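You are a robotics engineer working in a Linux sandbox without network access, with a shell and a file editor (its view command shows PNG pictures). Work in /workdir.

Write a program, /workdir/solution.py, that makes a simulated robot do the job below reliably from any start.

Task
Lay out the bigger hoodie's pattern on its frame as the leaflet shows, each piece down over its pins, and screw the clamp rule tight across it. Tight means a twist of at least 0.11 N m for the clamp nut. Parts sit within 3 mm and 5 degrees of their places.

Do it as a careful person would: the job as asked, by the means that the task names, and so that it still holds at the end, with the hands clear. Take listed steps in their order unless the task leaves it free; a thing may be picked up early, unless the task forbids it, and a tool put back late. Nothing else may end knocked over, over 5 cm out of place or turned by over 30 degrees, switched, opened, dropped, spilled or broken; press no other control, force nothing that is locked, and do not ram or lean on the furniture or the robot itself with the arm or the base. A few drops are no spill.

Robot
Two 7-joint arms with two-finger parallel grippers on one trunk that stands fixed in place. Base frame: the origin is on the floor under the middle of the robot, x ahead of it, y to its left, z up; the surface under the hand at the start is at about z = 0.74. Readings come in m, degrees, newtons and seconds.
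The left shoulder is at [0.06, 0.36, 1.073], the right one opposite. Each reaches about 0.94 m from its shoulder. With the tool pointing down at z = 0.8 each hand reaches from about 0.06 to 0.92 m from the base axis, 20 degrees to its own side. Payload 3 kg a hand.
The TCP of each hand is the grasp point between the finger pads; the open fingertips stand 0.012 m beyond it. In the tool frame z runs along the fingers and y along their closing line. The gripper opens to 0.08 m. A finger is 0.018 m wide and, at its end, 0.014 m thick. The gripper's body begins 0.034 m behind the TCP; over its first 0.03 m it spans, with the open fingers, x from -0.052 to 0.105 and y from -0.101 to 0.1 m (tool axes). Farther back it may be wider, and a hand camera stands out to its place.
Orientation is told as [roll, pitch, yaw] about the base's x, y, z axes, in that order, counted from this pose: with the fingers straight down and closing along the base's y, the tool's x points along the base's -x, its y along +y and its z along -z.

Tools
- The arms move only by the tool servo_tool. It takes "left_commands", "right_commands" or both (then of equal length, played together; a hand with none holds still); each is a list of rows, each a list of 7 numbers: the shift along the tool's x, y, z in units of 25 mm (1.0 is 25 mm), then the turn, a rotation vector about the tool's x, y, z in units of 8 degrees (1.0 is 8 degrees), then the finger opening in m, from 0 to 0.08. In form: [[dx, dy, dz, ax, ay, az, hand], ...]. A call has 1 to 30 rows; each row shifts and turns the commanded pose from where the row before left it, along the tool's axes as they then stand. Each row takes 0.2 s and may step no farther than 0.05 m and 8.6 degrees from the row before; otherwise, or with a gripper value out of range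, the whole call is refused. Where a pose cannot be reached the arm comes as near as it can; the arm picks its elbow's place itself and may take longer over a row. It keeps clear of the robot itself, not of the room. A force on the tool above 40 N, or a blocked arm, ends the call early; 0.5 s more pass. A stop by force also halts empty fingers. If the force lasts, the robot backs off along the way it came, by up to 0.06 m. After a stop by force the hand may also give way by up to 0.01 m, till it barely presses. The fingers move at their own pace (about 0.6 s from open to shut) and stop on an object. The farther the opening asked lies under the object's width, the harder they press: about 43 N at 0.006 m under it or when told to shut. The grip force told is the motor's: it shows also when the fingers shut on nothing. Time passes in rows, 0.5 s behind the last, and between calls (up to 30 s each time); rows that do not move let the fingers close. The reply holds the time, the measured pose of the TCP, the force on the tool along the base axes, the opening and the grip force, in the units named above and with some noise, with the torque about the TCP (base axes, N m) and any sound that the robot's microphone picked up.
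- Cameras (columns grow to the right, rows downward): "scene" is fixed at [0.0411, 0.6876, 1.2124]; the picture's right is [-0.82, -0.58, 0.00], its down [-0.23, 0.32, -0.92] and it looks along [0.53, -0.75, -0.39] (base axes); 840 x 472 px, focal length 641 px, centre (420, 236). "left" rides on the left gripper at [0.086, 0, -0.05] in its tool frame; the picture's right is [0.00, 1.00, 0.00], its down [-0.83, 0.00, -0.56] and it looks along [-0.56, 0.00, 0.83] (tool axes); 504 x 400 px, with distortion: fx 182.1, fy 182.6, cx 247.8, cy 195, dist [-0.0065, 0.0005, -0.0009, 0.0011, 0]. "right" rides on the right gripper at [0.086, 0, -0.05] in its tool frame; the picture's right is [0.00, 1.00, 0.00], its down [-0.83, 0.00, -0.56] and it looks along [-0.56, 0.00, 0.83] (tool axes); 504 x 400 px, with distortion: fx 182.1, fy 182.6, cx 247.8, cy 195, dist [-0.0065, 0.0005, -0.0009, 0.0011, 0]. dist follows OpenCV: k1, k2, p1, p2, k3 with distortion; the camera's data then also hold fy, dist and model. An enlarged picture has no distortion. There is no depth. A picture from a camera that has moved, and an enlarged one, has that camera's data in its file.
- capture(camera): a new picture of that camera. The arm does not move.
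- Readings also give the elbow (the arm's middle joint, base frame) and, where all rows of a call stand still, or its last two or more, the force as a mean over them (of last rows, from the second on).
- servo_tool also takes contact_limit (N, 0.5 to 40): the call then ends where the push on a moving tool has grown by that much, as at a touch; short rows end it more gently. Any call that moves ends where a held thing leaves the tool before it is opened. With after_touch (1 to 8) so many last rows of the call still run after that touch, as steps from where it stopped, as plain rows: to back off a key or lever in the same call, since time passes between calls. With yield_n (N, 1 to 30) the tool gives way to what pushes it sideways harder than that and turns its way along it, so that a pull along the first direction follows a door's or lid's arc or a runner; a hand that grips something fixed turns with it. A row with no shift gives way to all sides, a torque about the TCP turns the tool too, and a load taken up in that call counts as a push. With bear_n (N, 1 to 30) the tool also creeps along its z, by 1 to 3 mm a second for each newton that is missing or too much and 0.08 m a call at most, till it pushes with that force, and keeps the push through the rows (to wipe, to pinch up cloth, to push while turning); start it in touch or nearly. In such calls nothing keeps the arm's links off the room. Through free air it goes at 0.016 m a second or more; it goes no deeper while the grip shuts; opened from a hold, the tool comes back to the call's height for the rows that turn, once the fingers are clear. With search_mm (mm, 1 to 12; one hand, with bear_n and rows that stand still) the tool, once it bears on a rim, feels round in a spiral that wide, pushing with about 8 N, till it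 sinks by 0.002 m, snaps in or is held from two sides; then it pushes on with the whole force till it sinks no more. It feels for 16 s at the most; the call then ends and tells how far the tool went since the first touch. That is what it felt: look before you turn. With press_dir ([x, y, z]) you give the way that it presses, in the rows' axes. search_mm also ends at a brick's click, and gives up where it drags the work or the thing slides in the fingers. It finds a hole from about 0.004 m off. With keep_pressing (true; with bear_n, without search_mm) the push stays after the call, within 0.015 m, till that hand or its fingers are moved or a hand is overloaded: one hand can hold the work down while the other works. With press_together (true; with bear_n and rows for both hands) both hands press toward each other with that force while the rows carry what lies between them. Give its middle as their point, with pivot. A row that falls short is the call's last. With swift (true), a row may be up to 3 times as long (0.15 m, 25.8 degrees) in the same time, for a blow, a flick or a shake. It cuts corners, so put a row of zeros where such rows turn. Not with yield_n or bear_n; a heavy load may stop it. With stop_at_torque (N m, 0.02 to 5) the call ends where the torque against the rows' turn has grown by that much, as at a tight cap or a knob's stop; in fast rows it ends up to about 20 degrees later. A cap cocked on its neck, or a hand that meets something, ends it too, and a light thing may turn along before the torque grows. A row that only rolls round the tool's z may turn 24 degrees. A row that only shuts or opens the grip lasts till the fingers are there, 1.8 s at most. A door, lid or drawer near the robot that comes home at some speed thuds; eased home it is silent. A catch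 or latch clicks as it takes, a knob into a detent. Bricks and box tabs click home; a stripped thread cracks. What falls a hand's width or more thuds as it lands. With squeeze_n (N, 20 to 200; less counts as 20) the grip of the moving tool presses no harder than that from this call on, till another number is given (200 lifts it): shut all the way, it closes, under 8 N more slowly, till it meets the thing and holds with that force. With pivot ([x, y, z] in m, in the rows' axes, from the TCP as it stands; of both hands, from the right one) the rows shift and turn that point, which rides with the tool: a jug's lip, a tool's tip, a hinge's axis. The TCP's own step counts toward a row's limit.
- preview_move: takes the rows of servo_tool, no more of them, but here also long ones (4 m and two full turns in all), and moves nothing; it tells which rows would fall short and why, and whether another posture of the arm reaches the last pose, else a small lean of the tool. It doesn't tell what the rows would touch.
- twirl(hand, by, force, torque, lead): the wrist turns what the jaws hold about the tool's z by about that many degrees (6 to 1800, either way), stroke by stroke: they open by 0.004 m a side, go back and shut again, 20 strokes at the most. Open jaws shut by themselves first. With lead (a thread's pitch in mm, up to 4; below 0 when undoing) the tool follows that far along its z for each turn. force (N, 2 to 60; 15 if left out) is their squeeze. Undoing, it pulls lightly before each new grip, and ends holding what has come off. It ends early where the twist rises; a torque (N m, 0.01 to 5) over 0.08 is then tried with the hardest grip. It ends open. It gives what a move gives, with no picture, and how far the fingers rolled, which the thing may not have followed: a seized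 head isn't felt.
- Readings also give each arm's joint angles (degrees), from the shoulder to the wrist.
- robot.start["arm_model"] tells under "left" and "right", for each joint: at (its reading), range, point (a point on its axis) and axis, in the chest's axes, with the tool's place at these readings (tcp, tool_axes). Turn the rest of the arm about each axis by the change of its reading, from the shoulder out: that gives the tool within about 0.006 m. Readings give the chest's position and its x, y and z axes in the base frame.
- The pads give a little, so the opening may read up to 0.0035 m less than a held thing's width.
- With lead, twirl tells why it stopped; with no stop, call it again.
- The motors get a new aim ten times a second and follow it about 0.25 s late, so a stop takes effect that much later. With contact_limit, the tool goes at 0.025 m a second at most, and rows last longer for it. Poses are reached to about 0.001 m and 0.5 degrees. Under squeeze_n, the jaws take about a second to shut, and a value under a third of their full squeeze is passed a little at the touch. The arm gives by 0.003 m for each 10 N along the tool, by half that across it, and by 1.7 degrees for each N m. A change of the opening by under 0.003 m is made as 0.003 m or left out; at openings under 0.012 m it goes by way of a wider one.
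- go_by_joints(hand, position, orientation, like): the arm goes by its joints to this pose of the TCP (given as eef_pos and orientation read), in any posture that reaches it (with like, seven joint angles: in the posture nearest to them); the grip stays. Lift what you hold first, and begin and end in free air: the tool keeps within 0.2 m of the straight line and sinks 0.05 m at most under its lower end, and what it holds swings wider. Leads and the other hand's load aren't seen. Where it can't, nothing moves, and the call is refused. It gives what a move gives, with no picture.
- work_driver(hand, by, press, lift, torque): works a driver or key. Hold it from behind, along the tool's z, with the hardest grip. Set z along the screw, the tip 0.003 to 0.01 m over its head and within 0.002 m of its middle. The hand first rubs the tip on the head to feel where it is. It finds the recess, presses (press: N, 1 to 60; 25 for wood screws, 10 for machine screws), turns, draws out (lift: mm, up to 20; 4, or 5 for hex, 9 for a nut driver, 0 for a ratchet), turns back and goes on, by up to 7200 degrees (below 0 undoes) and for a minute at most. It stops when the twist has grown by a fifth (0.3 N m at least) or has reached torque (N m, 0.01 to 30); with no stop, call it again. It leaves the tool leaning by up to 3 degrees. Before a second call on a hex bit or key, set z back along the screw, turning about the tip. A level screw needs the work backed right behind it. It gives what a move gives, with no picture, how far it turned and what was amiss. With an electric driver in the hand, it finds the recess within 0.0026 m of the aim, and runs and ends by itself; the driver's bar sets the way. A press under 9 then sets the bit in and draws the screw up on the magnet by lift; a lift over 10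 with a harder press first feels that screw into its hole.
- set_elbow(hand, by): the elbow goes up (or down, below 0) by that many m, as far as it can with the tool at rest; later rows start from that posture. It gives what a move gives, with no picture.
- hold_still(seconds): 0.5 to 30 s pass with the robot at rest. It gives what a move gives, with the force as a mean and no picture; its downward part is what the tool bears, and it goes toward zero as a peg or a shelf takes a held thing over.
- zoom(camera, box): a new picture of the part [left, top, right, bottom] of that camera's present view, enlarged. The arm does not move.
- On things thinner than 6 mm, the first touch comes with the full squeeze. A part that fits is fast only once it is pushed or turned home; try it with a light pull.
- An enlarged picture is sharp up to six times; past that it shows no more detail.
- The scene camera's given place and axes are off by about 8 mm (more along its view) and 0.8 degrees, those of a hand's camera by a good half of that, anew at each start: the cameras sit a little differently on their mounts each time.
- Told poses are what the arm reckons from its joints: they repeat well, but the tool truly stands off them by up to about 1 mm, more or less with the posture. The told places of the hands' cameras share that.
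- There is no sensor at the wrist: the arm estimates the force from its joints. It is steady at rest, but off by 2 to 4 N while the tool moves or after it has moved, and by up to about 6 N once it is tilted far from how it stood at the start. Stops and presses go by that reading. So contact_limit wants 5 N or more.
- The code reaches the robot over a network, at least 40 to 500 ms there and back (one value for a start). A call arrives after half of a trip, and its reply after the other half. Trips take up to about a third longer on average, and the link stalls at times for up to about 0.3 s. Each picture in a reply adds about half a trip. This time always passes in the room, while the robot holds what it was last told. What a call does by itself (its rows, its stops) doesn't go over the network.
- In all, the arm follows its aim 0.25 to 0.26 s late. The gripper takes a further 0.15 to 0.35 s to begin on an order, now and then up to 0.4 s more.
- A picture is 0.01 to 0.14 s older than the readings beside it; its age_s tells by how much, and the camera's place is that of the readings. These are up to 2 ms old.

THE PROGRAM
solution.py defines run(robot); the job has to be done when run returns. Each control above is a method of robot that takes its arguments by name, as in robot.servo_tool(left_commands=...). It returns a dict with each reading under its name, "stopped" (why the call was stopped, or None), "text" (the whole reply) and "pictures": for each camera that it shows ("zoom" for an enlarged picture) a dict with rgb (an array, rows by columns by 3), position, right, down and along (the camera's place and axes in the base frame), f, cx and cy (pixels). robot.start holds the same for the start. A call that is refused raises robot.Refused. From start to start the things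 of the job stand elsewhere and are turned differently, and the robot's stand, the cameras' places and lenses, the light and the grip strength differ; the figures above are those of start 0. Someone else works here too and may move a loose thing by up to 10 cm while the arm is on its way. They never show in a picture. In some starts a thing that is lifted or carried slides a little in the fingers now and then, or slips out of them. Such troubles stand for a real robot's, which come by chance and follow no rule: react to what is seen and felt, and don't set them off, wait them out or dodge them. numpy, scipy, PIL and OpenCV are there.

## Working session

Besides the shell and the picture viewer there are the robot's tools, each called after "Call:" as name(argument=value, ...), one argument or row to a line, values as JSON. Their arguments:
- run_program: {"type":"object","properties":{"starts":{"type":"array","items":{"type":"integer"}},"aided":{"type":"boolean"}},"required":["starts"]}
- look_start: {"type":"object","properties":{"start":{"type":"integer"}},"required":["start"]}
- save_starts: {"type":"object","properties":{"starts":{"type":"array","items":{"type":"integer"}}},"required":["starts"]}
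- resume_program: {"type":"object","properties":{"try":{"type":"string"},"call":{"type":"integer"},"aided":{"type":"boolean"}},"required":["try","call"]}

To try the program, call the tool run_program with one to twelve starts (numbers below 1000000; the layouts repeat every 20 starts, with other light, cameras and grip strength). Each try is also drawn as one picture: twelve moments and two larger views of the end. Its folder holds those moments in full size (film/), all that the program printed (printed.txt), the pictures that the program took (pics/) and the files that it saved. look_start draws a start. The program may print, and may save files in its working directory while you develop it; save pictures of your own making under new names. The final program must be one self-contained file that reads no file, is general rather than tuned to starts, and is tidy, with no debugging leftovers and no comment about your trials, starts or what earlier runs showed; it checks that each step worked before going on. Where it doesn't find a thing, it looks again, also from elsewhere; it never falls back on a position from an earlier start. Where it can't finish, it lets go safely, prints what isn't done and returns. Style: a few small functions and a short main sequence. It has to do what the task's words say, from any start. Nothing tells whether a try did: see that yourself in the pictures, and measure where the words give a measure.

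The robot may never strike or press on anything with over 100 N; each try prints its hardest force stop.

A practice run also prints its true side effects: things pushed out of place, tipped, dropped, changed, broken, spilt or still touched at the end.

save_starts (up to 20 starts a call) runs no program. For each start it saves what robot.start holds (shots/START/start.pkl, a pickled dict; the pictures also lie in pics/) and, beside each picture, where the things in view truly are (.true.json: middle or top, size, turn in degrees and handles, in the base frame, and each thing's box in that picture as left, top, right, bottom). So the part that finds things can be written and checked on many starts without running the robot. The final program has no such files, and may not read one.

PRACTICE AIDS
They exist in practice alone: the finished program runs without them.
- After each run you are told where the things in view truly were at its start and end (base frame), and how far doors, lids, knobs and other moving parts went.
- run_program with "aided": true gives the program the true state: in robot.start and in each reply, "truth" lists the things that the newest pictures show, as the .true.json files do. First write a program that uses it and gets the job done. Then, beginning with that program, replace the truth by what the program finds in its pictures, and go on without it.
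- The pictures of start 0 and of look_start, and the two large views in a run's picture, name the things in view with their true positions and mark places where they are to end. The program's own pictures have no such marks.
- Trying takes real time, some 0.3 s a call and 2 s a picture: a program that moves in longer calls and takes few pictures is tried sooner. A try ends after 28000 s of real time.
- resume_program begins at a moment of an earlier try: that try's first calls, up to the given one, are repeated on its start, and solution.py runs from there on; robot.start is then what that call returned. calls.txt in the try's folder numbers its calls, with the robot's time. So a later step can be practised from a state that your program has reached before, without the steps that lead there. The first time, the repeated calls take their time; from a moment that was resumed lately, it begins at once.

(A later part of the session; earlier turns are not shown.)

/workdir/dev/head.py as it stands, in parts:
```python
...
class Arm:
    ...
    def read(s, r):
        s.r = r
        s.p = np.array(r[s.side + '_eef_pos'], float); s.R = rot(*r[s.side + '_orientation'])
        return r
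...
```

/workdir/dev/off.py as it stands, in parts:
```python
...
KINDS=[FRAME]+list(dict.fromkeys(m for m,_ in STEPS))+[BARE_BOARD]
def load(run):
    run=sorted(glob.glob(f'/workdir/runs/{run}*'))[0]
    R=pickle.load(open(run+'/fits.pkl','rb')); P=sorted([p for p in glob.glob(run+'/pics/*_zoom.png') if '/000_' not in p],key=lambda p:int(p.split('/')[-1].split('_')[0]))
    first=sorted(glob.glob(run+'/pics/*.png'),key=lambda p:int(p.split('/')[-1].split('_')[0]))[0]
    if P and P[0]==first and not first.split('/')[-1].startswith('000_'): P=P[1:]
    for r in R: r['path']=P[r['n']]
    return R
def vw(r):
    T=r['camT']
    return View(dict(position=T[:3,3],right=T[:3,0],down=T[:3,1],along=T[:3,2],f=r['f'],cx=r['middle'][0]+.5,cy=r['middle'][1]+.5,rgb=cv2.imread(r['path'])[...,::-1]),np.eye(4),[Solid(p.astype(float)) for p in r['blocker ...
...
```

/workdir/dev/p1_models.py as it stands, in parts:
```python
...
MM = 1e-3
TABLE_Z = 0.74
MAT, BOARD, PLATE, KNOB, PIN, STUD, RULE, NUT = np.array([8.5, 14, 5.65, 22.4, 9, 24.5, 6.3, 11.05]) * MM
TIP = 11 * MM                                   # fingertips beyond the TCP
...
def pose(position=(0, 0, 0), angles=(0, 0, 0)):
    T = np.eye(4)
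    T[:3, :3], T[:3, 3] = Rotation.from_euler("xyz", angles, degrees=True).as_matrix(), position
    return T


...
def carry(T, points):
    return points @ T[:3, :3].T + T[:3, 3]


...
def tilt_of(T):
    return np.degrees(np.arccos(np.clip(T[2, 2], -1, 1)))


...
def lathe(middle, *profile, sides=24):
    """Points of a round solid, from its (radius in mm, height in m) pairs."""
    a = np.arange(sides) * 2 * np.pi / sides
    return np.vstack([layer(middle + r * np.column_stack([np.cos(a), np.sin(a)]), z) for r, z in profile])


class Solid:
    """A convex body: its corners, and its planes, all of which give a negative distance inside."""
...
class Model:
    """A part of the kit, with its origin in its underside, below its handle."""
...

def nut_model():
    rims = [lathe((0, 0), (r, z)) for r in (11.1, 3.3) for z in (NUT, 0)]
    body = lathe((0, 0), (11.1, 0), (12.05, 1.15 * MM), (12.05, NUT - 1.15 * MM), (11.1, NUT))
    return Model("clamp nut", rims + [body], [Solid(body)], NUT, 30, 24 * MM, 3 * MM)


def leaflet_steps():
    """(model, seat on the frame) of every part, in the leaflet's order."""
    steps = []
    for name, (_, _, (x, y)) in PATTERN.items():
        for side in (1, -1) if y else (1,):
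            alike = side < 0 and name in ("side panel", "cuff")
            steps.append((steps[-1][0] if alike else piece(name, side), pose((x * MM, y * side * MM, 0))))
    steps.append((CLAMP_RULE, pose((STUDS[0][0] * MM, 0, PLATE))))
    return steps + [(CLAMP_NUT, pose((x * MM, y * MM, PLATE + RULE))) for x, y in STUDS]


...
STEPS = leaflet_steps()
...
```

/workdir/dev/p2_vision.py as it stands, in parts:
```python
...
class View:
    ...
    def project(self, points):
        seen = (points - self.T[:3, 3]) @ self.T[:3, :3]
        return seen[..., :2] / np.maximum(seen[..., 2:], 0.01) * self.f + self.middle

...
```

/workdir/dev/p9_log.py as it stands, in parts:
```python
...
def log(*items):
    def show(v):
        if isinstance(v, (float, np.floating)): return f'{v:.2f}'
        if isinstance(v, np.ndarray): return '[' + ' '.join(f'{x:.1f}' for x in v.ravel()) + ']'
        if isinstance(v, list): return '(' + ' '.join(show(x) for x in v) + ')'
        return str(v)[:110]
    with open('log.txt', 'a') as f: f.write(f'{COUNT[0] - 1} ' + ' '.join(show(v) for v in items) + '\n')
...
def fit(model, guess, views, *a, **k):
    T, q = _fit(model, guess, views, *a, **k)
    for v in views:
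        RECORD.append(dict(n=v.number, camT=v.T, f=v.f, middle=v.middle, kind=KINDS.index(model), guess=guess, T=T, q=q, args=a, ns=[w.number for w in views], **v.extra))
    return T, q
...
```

```bash
cd /workdir && cat dev/p4_bench.py
```

```text
# ---------------------------------------------------------------- knowing where things are

@dataclass(eq=False)
class Part:
    model: Model
    T: np.ndarray                               # in the base frame; once laid, in the frame's axes

    def solids(self):
        return placed(self.T, self.model.solids)

    def explain(self, view):
        for shape in self.model.shapes:
            view.explain(carry(self.T, shape))


class Bench:
    """The two arms and what they have seen of the kit."""

    def __init__(self, robot):
        self.robot, self.arms = robot, [Arm(robot, side) for side in ("left", "right")]
        self.frame = None                       # the frame's pose as last seen
        self.site = None                        # level axes where the frame first stood
        self.leaflet = None
        self.ground, self.cloth, self.loose, self.laid = [], [], [], []

    def on_frame(self):
        return [Part(part.model, self.frame @ part.T) for part in self.laid]

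    def parts(self, but=None):
        return [Part(FRAME, self.frame)] + self.on_frame() + [part for part in self.loose if part is not but]

    def solids(self, but=None):
        return [solid for part in self.parts(but) for solid in part.solids()] + [self.leaflet]

    def obstacles(self, but=None):
        return self.solids(but) + placed(self.frame, POSTS) + self.ground

    def floor(self, point):
        """The height of the mat or the table below a point."""
        below = np.r_[point[:2], self.ground[0].points[:, 2].max() - MM]
        return max(solid.points[:, 2].max() for solid in self.ground if solid.distances(below).max() < 0)

    def route(self, arm, goal):
        """Up, back from the leaflet, across, and down again."""
        if self.site is None or within(arm.aim, goal, 15, 25):
            return [goal]
        top = max([self.frame[2, 3] + STUD] + [carry(part.T, part.model.points)[:, 2].max() for part in self.parts(arm.load)])
        above = [raised(T, max(top + 14 * MM - lowest(T, arm.points()), 0)) for T in (arm.aim, goal)]
        lane = [pose(-self.site[:3, 0] * max((inv(self.site) @ T)[0, 3], 0)) @ T for T in above]
        return [above[0], *lane, above[1], goal]

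    def park(self, arm):
        if not within(arm.aim, arm.rest, 20, 10):
            arm.move(*self.route(arm, arm.rest))

    def make_room(self, arm):
        self.park(self.arms[arm is self.arms[0]])

    def travel(self, arm, goal):
        self.make_room(arm)
        return within(arm.aim, goal, 0.1, 0.1) or arm.move(*self.route(arm, goal))

    def overlook(self, spot, shift=(0, 0), yaw=0):
        """Takes the nearer hand to where its camera looks down on a spot; gives that arm."""
        u, v, _ = carry(inv(self.site), spot)
        arm = self.arms[int(v < 0)]
        station = np.clip(round(u / 0.15) * 0.15 + 0.03, -0.12, 0.06), (0.3 if abs(v) > 0.13 else 0.1) * arm.sign
        self.travel(arm, self.site @ pose((*np.add(station, shift), 0.23), (0, 0, yaw * arm.sign)) @ DOWN)
        return arm

    def peer(self, arm, view, spot, radius):
        """A closer picture of a spot, from the other side than an earlier one."""
        u, v, z = carry(inv(self.site), spot)
        side = 1 if carry(inv(self.site), view.T[:3, 3])[1] < v else -1
        self.travel(arm, self.site @ pose((min(u + 0.02, 0.13), v + 0.06 * side, z + 0.13)) @ DOWN)
        return arm.look(spot, radius, [self.leaflet])

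    def track_frame(self, arm, held=()):
        """Measures the frame anew, as it lies loose on the mat; tells whether it is about where it was."""
        view = arm.look(self.frame[:3, 3], 0.16, [solid for part in self.on_frame() for solid in part.solids()] + list(held))
        T, _ = fit(BARE_BOARD, self.frame, [view], (3, 0.5), 14)
        T, outline = fit(BARE_BOARD, T, [view], (3, 0.5), 4)
        T, pins = fit(FRAME, T, [view], (3, 1.5), 1.5)
        log('  frame', outline, pins, untwist(inv(self.frame) @ T) * UNITS)
        if seen := outline > 0.65 and pins > 0.4:
            self.frame = T
        return seen

    def find_frame(self, arm):
        """Looks for the frame from high up."""
        for x, y in [(0.42, 0.1), (0.32, 0), (0.5, 0.2), (0.5, -0.1)]:
            self.travel(arm, pose((x, y * arm.sign, 1.05)) @ DOWN)
            middle = np.array([x + 0.15, 0, TABLE_Z + MAT + BOARD])
            turns = [pose(angles=(0, 0, yaw)) for yaw in range(-44, 45, 2)]
            _, self.frame = search(FRAME, arm.look(middle, 0.33), middle, 0.24, turns, 3 * MM)[0]
            if self.track_frame(arm):
                return
        raise Stuck("the frame is not to be seen")

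    def calibrate(self, arm):
        """Finds how the camera sits on its hand, from five pictures of the bare frame."""
        views = []
        for position, angles in [((-0.02, 0, 0.13), (0, 0, 0)), ((0, 0, 0.13), (0, 0, -80)), ((0, 0, 0.13), (0, 0, 50)),
                                 ((-0.06, 0, 0.11), (0, -25, 0)), ((-0.03, 0.08, 0.12), (-30, 0, 0))]:
            mirror = np.array([1, arm.sign, 1])
            self.travel(arm, self.site @ pose(position * mirror, angles * mirror * arm.sign) @ DOWN)
            views.append(arm.look(self.frame[:3, 3], 0.15))
        told = views[0].T
        _, guess = search(FRAME, views[0], self.frame[:3, 3], 0.02, [pose(angles=(0, 0, yaw_of(self.frame)))])[0]
        frame, _ = fit(FRAME, guess, views[:1], (15, 3), 8)
        frame, _ = fit(FRAME, frame, views, (15, 3), 10, (5, 1))
        self.frame, quality = fit(FRAME, frame, views, (15, 3), 3, (5, 1))
        log('calibrated', quality, self.frame[:3, 3] / MM, untwist(inv(told) @ views[0].T) * UNITS)
        if quality > 0.6:
            arm.correction = arm.correction @ inv(told) @ views[0].T
        return quality > 0.6

    def set_site(self):
        self.site = pose(self.frame[:3, 3], (0, 0, yaw_of(self.frame)))
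        self.leaflet, = placed(self.site, [LEAFLET])

    def map_ground(self):
        """Outlines the green mat, whose edge is a step, and the red cloth that lies beside it."""
        top, views = carry(self.site, np.array([0, 0, -BOARD])), []
        for u, v in [(0.15, -0.35), (-0.15, -0.35), (-0.15, 0.35), (0.15, 0.35)]:
            spot = carry(self.site, np.array([u, v, -BOARD]))
            views.append(self.overlook(spot).look(spot, 0.4, [self.leaflet]))
            for solid in views[-1].blockers:
                views[-1].explain(solid.points, inside=True)
        table = top[2] - MAT
        mat = patch(views, top, lambda r, g, b: (g - r > 0.2) & (g > b))
        cloth = patch(views, top - (0, 0, MAT), lambda r, g, b: (r - g > 0.4) & (r + b - 2 * g > 0.35))
        self.ground = [prism(rectangle(2000, 2000), table - 0.1, table)]
        if mat is not None:
            self.ground.append(prism(cv2.boxPoints(cv2.minAreaRect(mat.astype(np.float32))), table - 0.1, top[2]))
        if cloth is not None:
            self.cloth = [Solid(np.vstack([layer(cloth, table), layer((cloth + cloth.mean(0)) / 2, table + 0.06)]))]
        log('ground', [carry(inv(self.site), s.points).min(0) / MM for s in self.ground[1:] + self.cloth], [carry(inv(self.site), s.points).max(0) / MM for s in self.ground[1:] + self.cloth])

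    def survey(self):
        for arm in self.arms:
            for _ in range(3):
                self.find_frame(arm)
                self.set_site()
                if self.calibrate(arm):
                    break
            else:
                raise Stuck(f"the {arm.side} camera could not be calibrated")
        self.set_site()
        self.map_ground()
        self.find([model for model, _ in STEPS])

    def look_for_new(self, arm, spot, radius):
        """A picture in which all that is known is left out of searches."""
        view = arm.look(spot, radius, [self.leaflet])
        for solid in view.blockers + self.cloth:
            view.explain(solid.points, inside=True)
        for part in self.parts():
            part.explain(view)
        return view

    def identify(self, arm, view, place, models, askew):
        """Which of the models lies at a place, and how; None if none does."""
        on_pins = view.slid(pose(place), self.frame[2, 3] + PIN - place[2])[:3, 3]
        if (np.abs(carry(inv(self.frame), on_pins)) < FRAME.points.max(0) + (0, 0, PIN + MM)).all():
            place = on_pins
        hits = [(score, model, T) for model in models for score, T in
                search(model, view, place, min(model.radius * 0.9 + 0.01, 0.09), turns_of(model, askew))[:6 if askew else 1]]
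        fits = [(*fit(model, T, [view], (8, 15), 4), model) for score, model, T in sorted(hits, key=lambda hit: -hit[0])[:6] if score > 0.33]
        T, quality, model = max(fits, key=lambda item: item[1], default=(None, 0, None))
        if quality < 0.55:
            log('  junk', carry(inv(self.site), place) / MM, quality)
            return None
        guesses = [view.slid(T, place[2] - lowest(T, model.points) + rise * MM) for rise in (-12, -4, 4, 12, 20)]
        views = [self.peer(arm, view, guesses[1][:3, 3], model.radius + 0.02), view]
        T, sure = max((fit(model, guess, views, (8, 15), 4) for guess in guesses), key=lambda item: item[1])
        part = Part(model, T @ pose((0, 0, NUT), (180, 0, 0)) if model is CLAMP_NUT and T[2, 2] < 0 else T)
        gap = gaps(part.solids(), self.solids() + self.ground).min()
        log('  seen', model.name, quality, sure, (inv(self.site) @ T)[:3, 3] / MM, tilt_of(T), gap / MM)
        return part if sure > 0.68 and gap > -5 * MM else None

    def find(self, wanted, near=None):
        """Looks over the bench, tile by tile and from several sides, until the wanted parts are known."""
        tiles = [carry(self.site, np.array([u, v * side, -BOARD - MAT / 2])) for side in (1, -1) for u in (-0.15, 0, 0.15)[::-side]
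                 for v in (0.06, 0.2, 0.34, 0.48)]
        if near is not None:
            tiles = [np.r_[near[:2], tiles[0][2]]] + sorted(tiles, key=lambda tile: np.linalg.norm(tile - near))
        for least, shift, yaw in [(0.14, (0, 0), 0), (0.13, (-0.04, 0.03), 0), (0.09, (0, -0.04), -35), (0.06, (-0.05, 0), 35)]:
            for tile in tiles:
                view = self.look_for_new(self.overlook(tile, shift, yaw), tile, 0.125)
                junk = []
                while places := [p for p in clutter(view, tile, 0.085, least) if all(np.linalg.norm(p - q) > 0.02 for q in junk)]:
                    arm = self.arms[int(carry(inv(self.site), tile)[1] < 0)]
                    part = self.identify(arm, view, places[0], set(wanted), False)
                    if not part and (any(shift) or len(wanted) == 1):
                        closer = self.look_for_new(self.overlook(tile, shift, yaw), places[0], 0.09)
                        part = self.identify(arm, closer, places[0], set(wanted), True)
                    if not part:
                        junk.append(places[0])
                        continue
                    self.loose.append(part)
                    part.explain(view)
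                    wanted.remove(part.model)
                    if not wanted:
                        return
        raise Stuck("not to be seen: " + ", ".join(model.name for model in wanted))

    def find_again(self, part, around=0.0):
        """Forgets where a part and those around it were, and looks for them anew."""
        near = [other for other in self.loose if np.linalg.norm((other.T - part.T)[:2, 3]) <= around]
        self.loose = [other for other in self.loose if other not in near]
        self.find([other.model for other in near], part.T[:3, 3])

    def track(self, arm, part, earlier=None):
        """Measures a part that should be about where it was; gives the picture, or None if it is not there."""
        model, view = part.model, arm.look(part.T[:3, 3], part.model.radius + 0.025, self.solids(but=part))
        turn = pose(-part.T[:3, 3]) @ part.T
        _, guess = search(model, view, np.r_[part.T[:2, 3], lowest(part.T, model.points)], 0.012,
                          [pose(angles=(0, 0, yaw)) @ turn for yaw in range(-6, 7, 2)])[0]
        T, quality = max((fit(model, start, [view], (4, 6)) for start in (part.T, guess)), key=lambda item: item[1])
        log('  track', quality, untwist(inv(part.T) @ T) * UNITS)
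        if earlier:
            T, quality = fit(model, part.T, [view, earlier], (4, 6))
            log('  both ', quality, untwist(inv(part.T) @ T) * UNITS)
        if quality < 0.65:
            return None
        part.T = T @ pose(angles=(0, 0, yaw_of(inv(T) @ part.T))) if model is CLAMP_NUT else T
        return view
```

```bash
cd /workdir && cat dev/p5_job.py dev/p9_log.py dev/build.sh dev/resume.sh dev/x_nut.py dev/off.py
```

```text
# ---------------------------------------------------------------- choosing grips

def grips(model, leans=(0,)):
    """Tool poses, in the part's axes, with the fingers on its handle."""
    return [pose((0, 0, model.grip_height + 6 * MM), (0, lean, yaw)) @ pose((0, 0, TIP - 6 * MM)) @ DOWN
            for lean in leans for yaw in range(0, 360, 180 if model is CLAMP_RULE else 10)]


def backed(T, by):
    return T @ pose((0, 0, -by))


def seatings(model, seat):
    return [seat @ pose(angles=(0, 0, yaw)) for yaw in range(0, 360, model.symmetry)]


def crowding(bench, T, opening, obstacles):
    """What it costs to bring the hand to a pose, by how near it comes to things; infinite where it would touch."""
    hand = placed(T, hand_solids(opening) + [CAMERA])
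    near = gaps(hand, obstacles)
    soft = np.clip(1 - gaps(hand, bench.cloth) / 0.01, 0, None).sum() if bench.cloth else 0
    return np.inf if near.min() < MM else ((MM / near) ** 2).sum() + soft / 4


def first_reachable(bench, plans):
    """Of (cost, arm, tool poses, ...) the cheapest that the arm can follow, without its cost and poses."""
    for cost, arm, poses, *rest in sorted((plan for plan in plans if plan[0] < 10), key=lambda plan: plan[0])[:25]:
        bench.make_room(arm)
        if arm.reaches([goal for T in poses for goal in (backed(T, HOVER), T, backed(T, HOVER))]):
            log('  plan', cost, arm.side, [arm.angles(T) for T in poses])
            return arm, *rest
    return None


def free_grips(bench, part, leans, failed):
    """(cost, arm, grip) of the ways to take a part; those like the ones that failed cost more."""
    around = bench.obstacles(but=part) + part.solids()[:-1]
    for grip in grips(part.model, leans):
        T = part.T @ grip
        if tilt_of(T @ DOWN) < 65 and (cost := crowding(bench, T, part.model.width + 9 * MM, around)) < 10:
            for arm in bench.arms:
                yield cost + arm.strain(T) + sum(arm is a and within(T, pose_, 15, 25) for a, pose_ in failed), arm, grip


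def plan_grip(bench, part, seat, failed):
    """The arm, grip and seating with which a part can be laid; failing that, without a seating, a grip to move it with."""
    model, others = part.model, bench.obstacles(but=part)
    plans = [(cost + crowding(bench, goal, model.width + 6 * MM, others) + arm.strain(goal), arm, [part.T @ grip, goal], grip, T)
             for cost, arm, grip in free_grips(bench, part, [0], failed)
             for T in seatings(model, seat) for goal in [bench.frame @ T @ grip]]
    return first_reachable(bench, plans) or first_reachable(bench, [
        (cost + (tilt_of(grip @ DOWN) / 50) ** 2, arm, [part.T @ grip], grip, None)
        for cost, arm, grip in free_grips(bench, part, range(-75, 76, 15), failed)])


# ---------------------------------------------------------------- handling the parts

def pick(bench, arm, part, grip):
    """Takes a part by its handle and lifts it; tells whether it is in the fingers."""
    arm.opening, view = part.model.width + 9 * MM, None
    for stand_off, tolerance in [(1.5 * HOVER, 10), (6 * MM, 4)]:
        expected, goal = part.T, backed(part.T @ grip, stand_off)
        if not (arm.move(backed(goal, 15 * MM)) and arm.move(goal, step=4 * MM, contact_limit=12) if view else bench.travel(arm, goal)):
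            return False
        if not ((view := bench.track(arm, part, view)) and within(part.T, expected, tolerance, 10)):
            return False
    arm.settle(part.T @ grip, contact_limit=12)
    if not within(arm.T, part.T @ grip, 1.5, 1.5):
        return False
    arm.load, arm.held = part, inv(arm.T) @ part.T
    arm.held[1, 3] *= part.model is not CLAMP_RULE
    arm.range = np.linalg.norm((inv(arm.mount @ arm.correction) @ arm.held)[:3, 3])
    arm.set_opening(0)
    log('  width', arm.width / MM, arm.reply[arm.side + '_grip_force'])
    return holds(arm) and arm.move(raised(arm.aim, 15 * MM), step=5 * MM)


def holds(arm):
    return arm.load is not None and abs(arm.width - arm.load.model.width + MM) < 3.5 * MM


def measure_load(arm):
    """Measures how the part sits in the fingers; tells whether it is still there."""
    part, guess = arm.load, arm.T @ arm.held
    view = arm.look(guess[:3, 3], part.model.radius + 0.01)
    # The rule's ends are out of sight, so the picture tells neither its distance nor its place along its length.
    doubt, trust = ((2, 0.02, 2, 0.02, 5, 1), 0) if part.model is CLAMP_RULE else ((2, 5), 0.5)
    T, quality = max((fit(part.model, guess, [view], doubt, reach) for reach in (2, 4, 7)), key=lambda item: item[1])
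    ray = T[:3, 3] - view.T[:3, 3]
    log('  held', quality, untwist(inv(guess) @ T) * UNITS, (inv(arm.T) @ T)[:3, 3] / MM, (np.linalg.norm(ray) - arm.range) / MM)
    if quality > 0.55:
        part.T = pose(ray * (arm.range / np.linalg.norm(ray) - 1) * (1 - trust)) @ T
        arm.held = inv(arm.T) @ part.T
    return quality > 0.55 and holds(arm)


def let_go(arm):
    """Opens the fingers a little and draws the hand back."""
    if arm.load:
        arm.load.T = arm.T @ arm.held
        arm.set_opening(arm.load.model.width + 6 * MM)
    arm.load = None
    arm.move(backed(arm.aim, HOVER), step=0.015)


def align(bench, arm, target, tolerance):
    """Brings the held part to a pose in the frame's axes, watching both; tells whether it is there."""
    part = arm.load
    for _ in range(4):
        arm.settle(bench.frame @ target @ inv(arm.held))
        if not (measure_load(arm) and bench.track_frame(arm, part.solids())):
            return False
        miss = np.abs(carry(inv(bench.frame) @ part.T, part.model.points) - carry(target, part.model.points)).max(0)
        log('  miss', miss / MM)
        if miss[:2].max() < tolerance:
            return True
    return miss[:2].max() < 2 * tolerance


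def put(bench, arm, seat):
    """Carries the held part to its seat and lowers it over its pins or studs; tells whether it went down."""
    height = (STUD if seat[2, 3] else PIN) - seat[2, 3] + 3 * MM
    if not (bench.travel(arm, bench.frame @ raised(seat, HOVER) @ inv(arm.held)) and align(bench, arm, raised(seat, HOVER), 4 * MM)):
        return False
    for _ in range(3):
        if not align(bench, arm, raised(seat, height), 0.7 * MM):
            return False
        if arm.load.model is CLAMP_NUT:
            checkpoint(bench, 'nut')
            raise SystemExit
        above = arm.aim
        arm.move(raised(above, -height), step=1.5 * MM, contact_limit=9)
        left = untwist(inv(bench.frame @ seat) @ arm.T @ arm.held)
        log('  down', left * UNITS, arm.reply[arm.side + '_ft_force'])
        if left[2] < 2 * MM:
            return True
        arm.move(above, step=5 * MM)
    return False


def set_aside(bench, arm):
    """Lowers the held part onto a free spot, as upright as the hand can hold it."""
    part, obstacles = arm.load, bench.obstacles(but=arm.load)
    things = bench.solids(but=part) + bench.cloth
    righting = Rotation.align_vectors([[0, 0, 1]], [(DOWN @ arm.held)[:3, 2]])[0].as_rotvec()
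    spots = carry(bench.site, np.array([(u, v, -BOARD) for u in np.arange(-0.17, 0.07, 0.02) for v in np.arange(-0.42, 0.43, 0.02)]))
    room = np.min([solid.distances(spots + (0, 0, 3 * MM)).max(1) for solid in things], axis=0)
    plans = []
    for spot in spots[np.argsort(-np.minimum(room, 0.07) + np.linalg.norm(spots - arm.T[:3, 3], axis=1) / 20)[:40]]:
        for share, yaw in product((1, 0.85, 0.7, 0.55), range(-135, 136, 45)):
            T = pose(spot, (0, 0, yaw)) @ twist(np.r_[0, 0, 0, righting * share]) @ DOWN @ pose(-arm.held[:3, 3]) @ arm.held
            floors = [bench.floor(point) for point in carry(T, part.model.shapes[1] * 1.3)]
            T = raised(T, max(floors) - lowest(T, part.model.points))
            goal = T @ inv(arm.held)
            cost = crowding(bench, goal, part.model.width + 6 * MM, obstacles) + arm.strain(goal) + tilt_of(T) / 15 + np.ptp(floors) / (4 * MM)
            if gaps(placed(T, part.model.solids), things).min() > 4 * MM:
                plans.append((cost, arm, [goal], goal))
    plan = first_reachable(bench, plans)
    if plan and bench.travel(arm, raised(plan[1], 8 * MM)):
        arm.move(raised(plan[1], -MM), step=1.5 * MM, contact_limit=7)


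def lay(bench, model, seat):
    """Lays one part on its seat and checks that it lies there."""
    failed = []
    for attempt in range(10):
        part = min((part for part in bench.loose if part.model is model), key=lambda part: np.linalg.norm((inv(bench.frame @ seat) @ part.T)[:3, 3]))
        log(model.name, arm_time(bench))
        plan = plan_grip(bench, part, seat, failed)
        if plan is None:
            bench.find_again(part, 0.1)
            continue
        arm, grip, seating = plan
        failed.append((arm, part.T @ grip))
        down = pick(bench, arm, part, grip) and seating is not None and put(bench, arm, seating)
        if not down and holds(arm):
            set_aside(bench, arm)
        let_go(arm)
        seen = bench.track(arm, part)
        if not (down and bench.track_frame(arm, part.solids())) and not bench.track_frame(bench.overlook(bench.frame[:3, 3])):
            bench.find_frame(arm)
        if down: log('  lies', untwist(inv(bench.frame @ seating) @ part.T) * UNITS)
        if seen and down and within(part.T, bench.frame @ seating, 2, 2.5):
            bench.loose.remove(part)
            bench.laid.append(Part(model, seating))
            return
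        if not seen or attempt > 1:
            bench.find_again(part, 0.1 * (attempt > 1))
    raise Stuck(f"the {model.name} is not laid")


def run(robot):
    bench = Bench(robot)
    try:
        bench.survey()
        for model, seat in STEPS:
            checkpoint(bench, len(bench.laid))
            lay(bench, model, seat)
    except Stuck as trouble:
        print("Not done:", trouble)


import pickle
UNITS = np.repeat([1000, 180 / np.pi], 3)
KINDS = [FRAME] + list(dict.fromkeys(m for m, _ in STEPS)) + [BARE_BOARD]
RECORD, COUNT, CALLS, STATES = [], [0], [0], {}
def arm_time(bench): return max(a.reply['time_s'] for a in bench.arms)
def log(*items):
    def show(v):
        if isinstance(v, (float, np.floating)): return f'{v:.2f}'
        if isinstance(v, np.ndarray): return '[' + ' '.join(f'{x:.1f}' for x in v.ravel()) + ']'
        if isinstance(v, list): return '(' + ' '.join(show(x) for x in v) + ')'
        return str(v)[:110]
    with open('log.txt', 'a') as f: f.write(f'{COUNT[0] - 1} ' + ' '.join(show(v) for v in items) + '\n')
def checkpoint(bench, name):
    parts = lambda ps: [(KINDS.index(p.model), p.T) for p in ps]
    STATES[CALLS[0]] = dict(frame=bench.frame, site=bench.site, ground=[s.points for s in bench.ground], cloth=[s.points for s in bench.cloth], loose=parts(bench.loose), laid=parts(bench.laid),
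        arms=[dict(aim=a.aim, opening=a.opening, correction=a.correction, lens=a.lens, mount=a.mount, held=a.held, range=a.range, load=bench.loose.index(a.load) if a.load else None) for a in bench.arms])
    log('CHECKPOINT', name, 'call', CALLS[0])
def restore(robot, S):
    bench = Bench.__new__(Bench); bench.robot = robot; bench.frame = S['site']; bench.set_site(); bench.frame = S['frame']
    bench.ground, bench.cloth = ([Solid(p) for p in S[k]] for k in ('ground', 'cloth'))
    bench.loose, bench.laid = ([Part(KINDS[k], T) for k, T in S[key]] for key in ('loose', 'laid'))
    robot.start.setdefault('pictures', {})
    for side in ('left', 'right'):
        robot.start['pictures'][side] = dict(rgb=np.zeros((400, 504, 3), np.uint8), f=182, cx=250, cy=200, position=[0, 0, 0], right=[1, 0, 0], down=[0, 1, 0], along=[0, 0, 1])
    fresh = robot.hold_still(seconds=0.5)
    robot.start.update({k: v for k, v in fresh.items() if k != 'pictures'})
    bench.arms = [Arm(robot, side) for side in ('left', 'right')]
    for a, d in zip(bench.arms, S['arms']):
        a.__dict__.update(d); a.load = None if d['load'] is None else bench.loose[d['load']]
    return bench
class Counting:
    def __init__(self, robot): self.r = robot; self.start = robot.start; self.Refused = robot.Refused
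    def __getattr__(self, name):
        f = getattr(self.r, name)
        def g(*a, **k):
            CALLS[0] += 1
            return f(*a, **k)
        return g
_look, _fit, _run = Arm.look, fit, run
def look_(self, *a, **k):
    v = _look(self, *a, **k); v.number = COUNT[0]; COUNT[0] += 1
    v.extra = dict(tool=self.T, width=self.width, side=self.side, joints=self.reply[self.side + '_joint angles'], time=self.reply['time_s'], call=CALLS[0],
        blockers=[b.points.astype(np.float32) for b in v.blockers])
    return v
Arm.look = look_
def fit(model, guess, views, *a, **k):
    T, q = _fit(model, guess, views, *a, **k)
    for v in views:
        RECORD.append(dict(n=v.number, camT=v.T, f=v.f, middle=v.middle, kind=KINDS.index(model), guess=guess, T=T, q=q, args=a, ns=[w.number for w in views], **v.extra))
    return T, q
def run(robot, main=None):
    try: (main or _run)(Counting(robot))
    except SystemExit: pass
    finally:
        pickle.dump(RECORD, open('fits.pkl', 'wb')); pickle.dump(STATES, open('states.pkl', 'wb'))
cd /workdir; cat dev/p1_models.py dev/p2_vision.py dev/p3_arm.py dev/p4_bench.py dev/p5_job.py dev/p9_log.py $@ > solution.py; python3 -m pyflakes solution.py 2>/dev/null || python3 -c "import solution"
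# usage: resume.sh RUN CALL dev/x_file.py   (x_file defines go(bench))
cd /workdir; python3 - "$@" > tmp/state.py <<'P'
import sys,glob,pickle,base64
S=pickle.load(open(sorted(glob.glob(f'runs/{sys.argv[1]}*'))[0]+'/states.pkl','rb'))[int(sys.argv[2])]
print("import base64\nSTATE=pickle.loads(base64.b64decode(%r))\n_run2=run\ndef run(robot):\n    CALLS[0]=%d\n    _run2(robot, lambda r: go(restore(r, STATE)))"%(base64.b64encode(pickle.dumps(S)),int(sys.argv[2])))
P
sh dev/build.sh $3 tmp/state.py

def go(bench):
    arm = bench.arms[0]; seat = STEPS[17][1]; part = arm.load
    arm.held = arm.held.copy(); arm.held[:3, 3] = (0, 0, 0.0138); arm.range = np.linalg.norm((inv(arm.mount @ arm.correction) @ arm.held)[:3, 3])
    bench.laid[-1].T[2, 3] = PLATE
    seat = seat @ pose(angles=(0, 0, yaw_of(inv(bench.frame @ seat) @ part.T)))
    height = STUD - seat[2, 3] + 3 * MM
    print(align(bench, arm, raised(seat, height), 0.5 * MM))
    where = lambda: untwist(inv(bench.frame @ seat) @ arm.T @ arm.held) * UNITS
    arm.move(raised(arm.aim, -12 * MM), step=1.5 * MM, contact_limit=6)
    log('down', where(), arm.reply['left_ft_force'])
    arm.look(arm.T[:3, 3] - (0, 0, 0.012), 0.03)
    checkpoint(bench, 'on')
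    for k in range(4):
        arm.note(bench.robot.twirl(hand='left', by=720, force=15, torque=0.15, lead=1.0))
        log('twirl', where(), arm.reply['left_ft_force'], arm.reply['left_ft_torque'], arm.width / MM, arm.reply['time_s'])
        print({k: v for k, v in arm.reply.items() if not k.startswith(('left', 'right', 'chest', 'text', 'pictures'))})
        v = arm.look(arm.T[:3, 3] - (0, 0, 0.012), 0.03)
        T, q = fit(CLAMP_NUT, arm.T @ arm.held, [v], (2, 5), 4)
        log('nut', q, untwist(inv(bench.frame @ seat) @ T) * UNITS)
        checkpoint(bench, k)
    print(arm.reply['text'])
import sys,pickle,time,json,glob
import numpy as np
np.set_printoptions(precision=2,suppress=True,linewidth=170)
exec(open('/workdir/dev/p1_models.py').read()+open('/workdir/dev/p2_vision.py').read())
def mk(d,corr=np.eye(4)):
    T=d['camT']
    v=View(dict(position=T[:3,3],right=T[:3,0],down=T[:3,1],along=T[:3,2],f=d['f'],cx=d['middle'][0]+.5,cy=d['middle'][1]+.5,rgb=d['rgb']),corr,placed(d['T'],hand_solids(d.get('width',0.08)))); v.d=d
    return v
def draw(view,items,scale=1):
    im=cv2.resize(view.rgb[...,::-1],None,fx=scale,fy=scale,interpolation=cv2.INTER_CUBIC)
    for m,T in items:
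        P,n,k=outlines(m,T,view.T[:3,3],view.project,5); P=carry(T,P); P=P[~hidden(view.T[:3,3],P,view.blockers)]
        for u in view.project(P):
            if np.abs(u).max()<3000: cv2.circle(im,tuple(int(v) for v in np.round(((u+.5)*scale-.5)*16)),10,(0,0,255),-1,cv2.LINE_AA,4)
    return im
def sheet(ims,cols,path,size=(504,396)):
    ims=[cv2.resize(i,size,interpolation=cv2.INTER_AREA) for i in ims]; ims+=[ims[0]*0]*(-len(ims)%cols)
    cv2.imwrite(path,np.vstack([np.hstack(ims[i:i+cols]) for i in range(0,len(ims),cols)]))
def ang(T): return Rotation.from_matrix(T[:3,:3]).as_euler('xyz',degrees=True)
def truth(s):
    T={}
    for c in ['scene','left','right']:
        for t in json.load(open(f'/workdir/shots/{s%20}/pics/000_{c}.true.json'))['things']: T[(t['name'],tuple(t['centre']))]=t
    return list(T.values())
KINDS=[FRAME]+list(dict.fromkeys(m for m,_ in STEPS))+[BARE_BOARD]
def load(run):
    run=sorted(glob.glob(f'/workdir/runs/{run}*'))[0]
    R=pickle.load(open(run+'/fits.pkl','rb')); P=sorted([p for p in glob.glob(run+'/pics/*_zoom.png') if '/000_' not in p],key=lambda p:int(p.split('/')[-1].split('_')[0]))
    first=sorted(glob.glob(run+'/pics/*.png'),key=lambda p:int(p.split('/')[-1].split('_')[0]))[0]
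    if P and P[0]==first and not first.split('/')[-1].startswith('000_'): P=P[1:]
    for r in R: r['path']=P[r['n']]
    return R
def vw(r):
    T=r['camT']
    return View(dict(position=T[:3,3],right=T[:3,0],down=T[:3,1],along=T[:3,2],f=r['f'],cx=r['middle'][0]+.5,cy=r['middle'][1]+.5,rgb=cv2.imread(r['path'])[...,::-1]),np.eye(4),[Solid(p.astype(float)) for p in r['blockers']])
def show(run,ns,cols=2,scale=1.6):
    R=load(run); ims=[]
    for n in ns:
        rs=[r for r in R if r['n']==n]
        ims.append(draw(vw(rs[-1]),[(KINDS[rs[-1]['kind']],rs[-1]['T'])],scale))
    sheet(ims,cols,'/workdir/tmp/a.png',ims[0].shape[1::-1])
from scipy.optimize import least_squares
def geofit(make,geo,pairs,reaches=(8,6,4,3,2.5,2.5),prior=0.3,free=(1,1,1,1,1,1)):
    """pairs: lists of (view, T) per object instance. make(geo)->Model"""
    geo=np.array(geo,float); g0=geo.copy(); per=np.zeros((len(pairs),6)); free=np.array(free)
    for reach in reaches:
        m=make(geo); rows=[]
        for i,vs in enumerate(pairs):
            for v,T0 in vs:
                T=T0@twist(per[i]); eye=v.T[:3,3]
                P,n,k=outlines(m,T,eye,v.project,3); px=v.project(carry(T,P)); keep=v.covers(px)&~hidden(eye,carry(T,P),v.blockers)
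                tw=P*(1,1,-1)+(0,0,m.face); keep&=(k!=1)|(np.abs(((v.project(carry(T,tw))-px)*n).sum(1))>2*reach+1)
                if keep.sum()<10: continue
                P,n,k,px=P[keep],n[keep],k[keep],px[keep]; d,c=nearest_edges(v,px,n,reach)
                # barycentric carry: nearest two shape vertices
                J=[]
                idx=[]
                for p,kk in zip(P,k):
                    S=m.shapes[kk]; h=cv2.convexHull(v.project(carry(T,S)).astype(np.float32),returnPoints=False)[:,0]; a,b=S[h],S[np.roll(h,-1)]
                    t=np.clip(((p-a)*(b-a)).sum(1)/(((b-a)**2).sum(1)+1e-15),0,1); j=np.linalg.norm(a+(b-a)*t[:,None]-p,axis=1).argmin(); off=sum(len(s) for s in m.shapes[:kk]); idx.append((off+h[j],off+np.roll(h,-1)[j],t[j]))
                idx=np.array(idx); rows.append((i,v,T0,idx[:,0].astype(int),idx[:,1].astype(int),idx[:,2:],n,px+d[:,None]*n,c))
        M=6*len(pairs)
        def res(z):
            S=np.vstack(make(z[M:]).shapes); Z=z[:M].reshape(-1,6)
            return np.concatenate([((v.project(carry(T0@twist(Z[i]*MM),S[a]*(1-t)+S[b]*t))-q)*n).sum(1)*c for i,v,T0,a,b,t,n,q,c in rows]+[(z[M:]-g0)*prior,(Z*(1-free)*100+Z*0.01).ravel()])
        r=least_squares(res,np.r_[per.ravel()/MM,geo],loss='cauchy',f_scale=max(.5,reach/4),max_nfev=8,diff_step=None)
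        per=r.x[:M].reshape(-1,6)*MM; geo=r.x[M:]
    return geo,per,np.median(abs(r.fun))
```

View /workdir/start0/pics/000_scene.png

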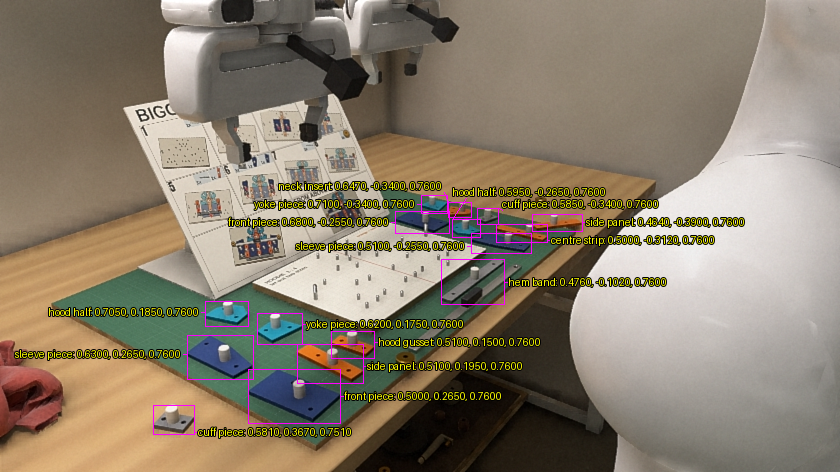

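```bash
cd /workdir && ls runs | tail -8 && cat runs/017*/log.txt | head -30 && cat runs/017*/printed.txt | cut -c1-900 | head -30; nproc; df -h /workdir | tail -1
```

```text
011_start0
012_start0
013_start0
014_start0
015_start0
016_start0
017_start0
018_start0
0   held 0.94 [-0.4 -0.3 0.7 0.0 0.1 -0.2] [0.5 0.1 13.1] 0.42
1   frame 0.97 0.76 [-0.1 0.2 0.2 0.0 -0.0 0.0]
1   miss [0.3 0.3 1.1]
1 move failed left stopped in row 6 (the force on the tool changed by a [0.0 -0.6 -5.2 0.3 -0.1 0.1] (-107.90 -52.10 129.80 107.50 53.10 47.40 -106.30)
1 down [-0.1 0.1 9.4 -0.1 -0.3 -0.2] (0.00 -1.50 -0.30)
2 CHECKPOINT on call 1317
2 twirl [-0.0 0.1 7.8 0.0 0.8 -1.1] (-0.90 0.30 -0.20) (0.11 -0.17 0.00) 36.70 1533.90
3 nut 0.96 [-0.1 0.2 7.2 -0.5 0.2 3.6]
3 CHECKPOINT 0 call 1319
3 twirl [-0.3 -0.1 6.3 0.5 1.1 -1.2] (-0.80 1.90 0.00) (-0.11 -0.18 -0.02) 35.70 1585.50
4 nut 0.96 [0.1 0.5 5.0 -0.5 0.1 1.7]
4 CHECKPOINT 1 call 1321
4 twirl [-0.4 0.2 3.9 0.9 2.0 -1.4] (-2.50 -0.50 0.50) (-0.04 -0.33 -0.02) 35.70 1637.10
5 nut 0.97 [-0.2 0.3 3.3 -0.5 0.2 1.2]
5 CHECKPOINT 2 call 1323
5 twirl [-1.2 1.0 2.8 -2.0 1.8 -74.5] (-1.50 1.10 -1.20) (-0.03 -0.30 -0.05) 35.70 1693.70
6 nut 0.96 [-0.8 0.6 1.6 -0.2 0.8 -75.3]
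6 CHECKPOINT 3 call 1325
True
{'stopped': None, 'time_s': 1533.9, 'fingers rolled': 720.0, 'strokes': 6}
{'stopped': None, 'time_s': 1585.5, 'fingers rolled': 720.0, 'strokes': 6}
{'stopped': None, 'time_s': 1637.1, 'fingers rolled': 720.0, 'strokes': 6}
{'stopped': 'the twist at the wrist rose to the torque asked for', 'time_s': 1693.7, 'fingers rolled': 642.0, 'strokes': 6}
time_s: 1693.7
left_eef_pos: [0.6211, 0.0992, 0.7928]
left_orientation: [-0.7, 3.4, -174.1]
left_ft_force: [-1.5, 1.1, -1.2]
left_mean force: [-1.38, 1.4, -0.95]
left_ft_torque: [-0.03, -0.3, -0.05]
left_gripper_width: 0.0357
left_grip_force: 0.0
left_joint angles: [-108.1, -51.6, 131.5, 109.1, 53.7, 42.7, -180.9]
left_elbow: [0.2059, 0.1113, 1.2262]
right_eef_pos: [0.42, -0.4195, 1.0506]
right_orientation: [0.1, 0.1, 0.2]
right_ft_force: [-1.0, 1.5, -1.1]
right_mean force: [-1.03, 1.54, -1.1]
right_ft_torque: [-0.07, -0.06, 0.06]
right_gripper_width: 0.0504
right_grip_force: 0.1
right_joint angles: [-47.5, -38.4, 35.8, 151.5, 24.0, 63.6, -29.5]
right_elbow: [-0.0021, -0.221, 1.3621]
chest position: [-0.0, 0.0001, 1.0731]
chest axes: [[1.0, 0.0, 0.0], [0.0, 1.0, 0.0], [0.0, 0.0, 1.0]]
fingers rolled: 642.0
strokes: 6
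stopped: the twist at the wrist rose to the torque asked for
2
/dev/vda        252G  2.2G   79G   3% /
```

```bash
cd /workdir && python3 - <<'P'
import re
def sub(path, old, new, count=1):
    s = open(path).read()
    assert s.count(old) >= 1, (path, old)
    open(path, 'w').write(s.replace(old, new, count))

# models
sub('dev/p1_models.py', 'MAT, BOARD, PLATE, KNOB, PIN, STUD, RULE, NUT = np.array([8.5, 14, 5.65, 22.4, 9, 24.5, 6.3, 11.05]) * MM',
 'MAT, BOARD, PLATE, KNOB, PIN, STUD, RULE, COLLAR, NUT = np.array([8.5, 14, 5.65, 22.4, 9, 24.5, 6.3, 3, 14.05]) * MM\nTHREAD, PITCH = 6.4 * MM, 1 * MM                # how high above the rule a nut meets its thread, and its fall per turn')
s = open('dev/p1_models.py').read()
a, b = s.index('def nut_model'), s.index('def leaflet_steps')
s = s[:a] + '''def nut_model():
    rims = [lathe((0, 0), profile) for profile in [(11.1, NUT), (7.43, 0), (3.3, NUT), (3.3, 0)]]
    collar = lathe((0, 0), (7.43, 0), (7.43, COLLAR))
    body = lathe((0, 0), (11.1, COLLAR), (12.05, COLLAR + 1.15 * MM), (12.05, NUT - 1.15 * MM), (11.1, NUT))
    return Model("clamp nut", rims + [collar, body], [Solid(collar), Solid(body)], NUT, 30, 24 * MM, COLLAR + 2 * MM)


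''' + s[b:]
s = s.replace('pose((x * MM, y * MM, PLATE + RULE))) for', 'pose((x * MM, y * MM, PLATE + RULE + THREAD))) for')
open('dev/p1_models.py', 'w').write(s)
P
python3 - <<'P'
import sys; sys.path.insert(0,'/workdir/dev')
from off import *
R=load('014')
rs=[r for r in R if KINDS[r['kind']].name=='clamp nut']
ns=sorted({r['n'] for r in rs}); print(len(rs), ns)
P
```

```text
310 [19, 24, 26, 33, 36, 37, 41, 44, 46, 47, 49, 52, 55, 56, 59, 63, 64, 74, 75, 76, 81, 82, 84, 85, 86, 87, 88, 89, 362, 363, 364, 365, 366, 368, 370, 371, 373, 374, 376, 377, 378, 379, 380, 381, 382, 384, 386, 387, 388, 389, 390, 391, 392, 394, 396, 398, 399, 400, 401, 402, 404, 405, 406, 407, 408, 409, 410, 412, 414, 415, 416, 417, 418, 419, 420, 422, 424, 425, 426, 427, 428, 429, 430, 432, 434]
```

```bash
cd /workdir && cat > dev/t15.py <<'P'
import sys; sys.path.insert(0,'/workdir/dev')
from off import *
def stands_out(view, points):
    inside = cv2.fillConvexPoly(np.zeros(view.rgb.shape[:2], np.uint8), cv2.convexHull(view.project(points).round().astype(np.int32)), 1)
    around = cv2.dilate(inside, np.ones((15, 15))) > inside
    return np.abs(np.log(np.median(view.colours[inside > 0], 0) / np.median(view.colours[around], 0))).max()
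R=load('014')
seen={}
for r in R:
    if len(r['ns'])==2 and r['n']==r['ns'][0] and r['q']>0.55 and r['args'][0]==(8,15):
        if r['n'] not in seen or r['q']>seen[r['n']]['q']: seen[r['n']]=r
for n,r in seen.items():
    m=KINDS[r['kind']]; v=vw(r); T=r['T']
    extra=''
    if m is CLAMP_NUT:
        T=T@pose((0,0,-COLLAR)); r2=[x for x in R if x['n']==r['ns'][1]][-1]
        T,q=fit(m,T,[v,vw(r2)],(8,15),4); extra=f'{q:.2f} z {T[2,3]*1000:.1f} tilt {tilt_of(T):.0f}'
    print(n,m.name,f"{r['q']:.2f}",f"{stands_out(v,carry(T,m.shapes[0])):.2f} {stands_out(v,carry(T,m.points)):.2f}",extra)
P
python3 dev/t15.py
```

```text
20 hood half 0.95 0.80 0.69 
25 yoke 0.99 0.73 0.70 
27 cuff 0.83 0.24 0.19 
28 sleeve 0.90 0.35 0.31 
31 hem band 0.85 0.60 0.40 
32 clamp rule 0.84 0.58 0.44 
34 side panel 0.89 0.88 0.89 
35 hood gusset 0.84 0.85 0.87 
36 clamp nut 0.85 0.81 0.95 0.85 z 750.4 tilt 1
38 front 0.83 0.41 0.38 
42 centre strip 0.99 0.78 0.77 
43 sleeve 0.91 0.27 0.22 
45 side panel 0.96 0.83 0.85 
47 clamp nut 0.63 0.31 0.59 0.90 z 739.8 tilt 0
50 hood half 0.80 0.60 0.57 
51 front 0.93 0.34 0.29 
53 cuff 0.89 0.65 0.57 
54 neck insert 0.97 0.92 0.95 
56 clamp nut 0.66 0.30 0.59 0.83 z 739.7 tilt 0
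60 yoke 0.98 0.59 0.59 
76 clamp nut 0.96 0.16 0.02 0.54 z 749.1 tilt 66
82 clamp nut 0.78 0.08 0.10 0.36 z 751.2 tilt 66
85 clamp nut 0.68 0.01 0.05 0.50 z 812.6 tilt 107
87 clamp nut 0.67 0.31 0.58 0.91 z 739.8 tilt 0
89 clamp nut 0.80 0.33 0.57 0.92 z 739.2 tilt 0
295 clamp rule 0.93 0.84 0.45 
313 clamp rule 0.87 0.79 0.44 
343 clamp rule 0.94 0.93 0.47 
377 clamp nut 0.86 0.78 0.97 0.84 z 750.4 tilt 1
387 clamp nut 0.87 0.78 0.98 0.84 z 750.5 tilt 1
399 clamp nut 0.88 0.79 0.98 0.88 z 750.3 tilt 1
405 clamp nut 0.89 0.77 0.97 0.89 z 750.6 tilt 1
415 clamp nut 0.87 0.76 0.96 0.86 z 750.5 tilt 1
425 clamp nut 0.88 0.76 0.97 0.89 z 750.2 tilt 1
```

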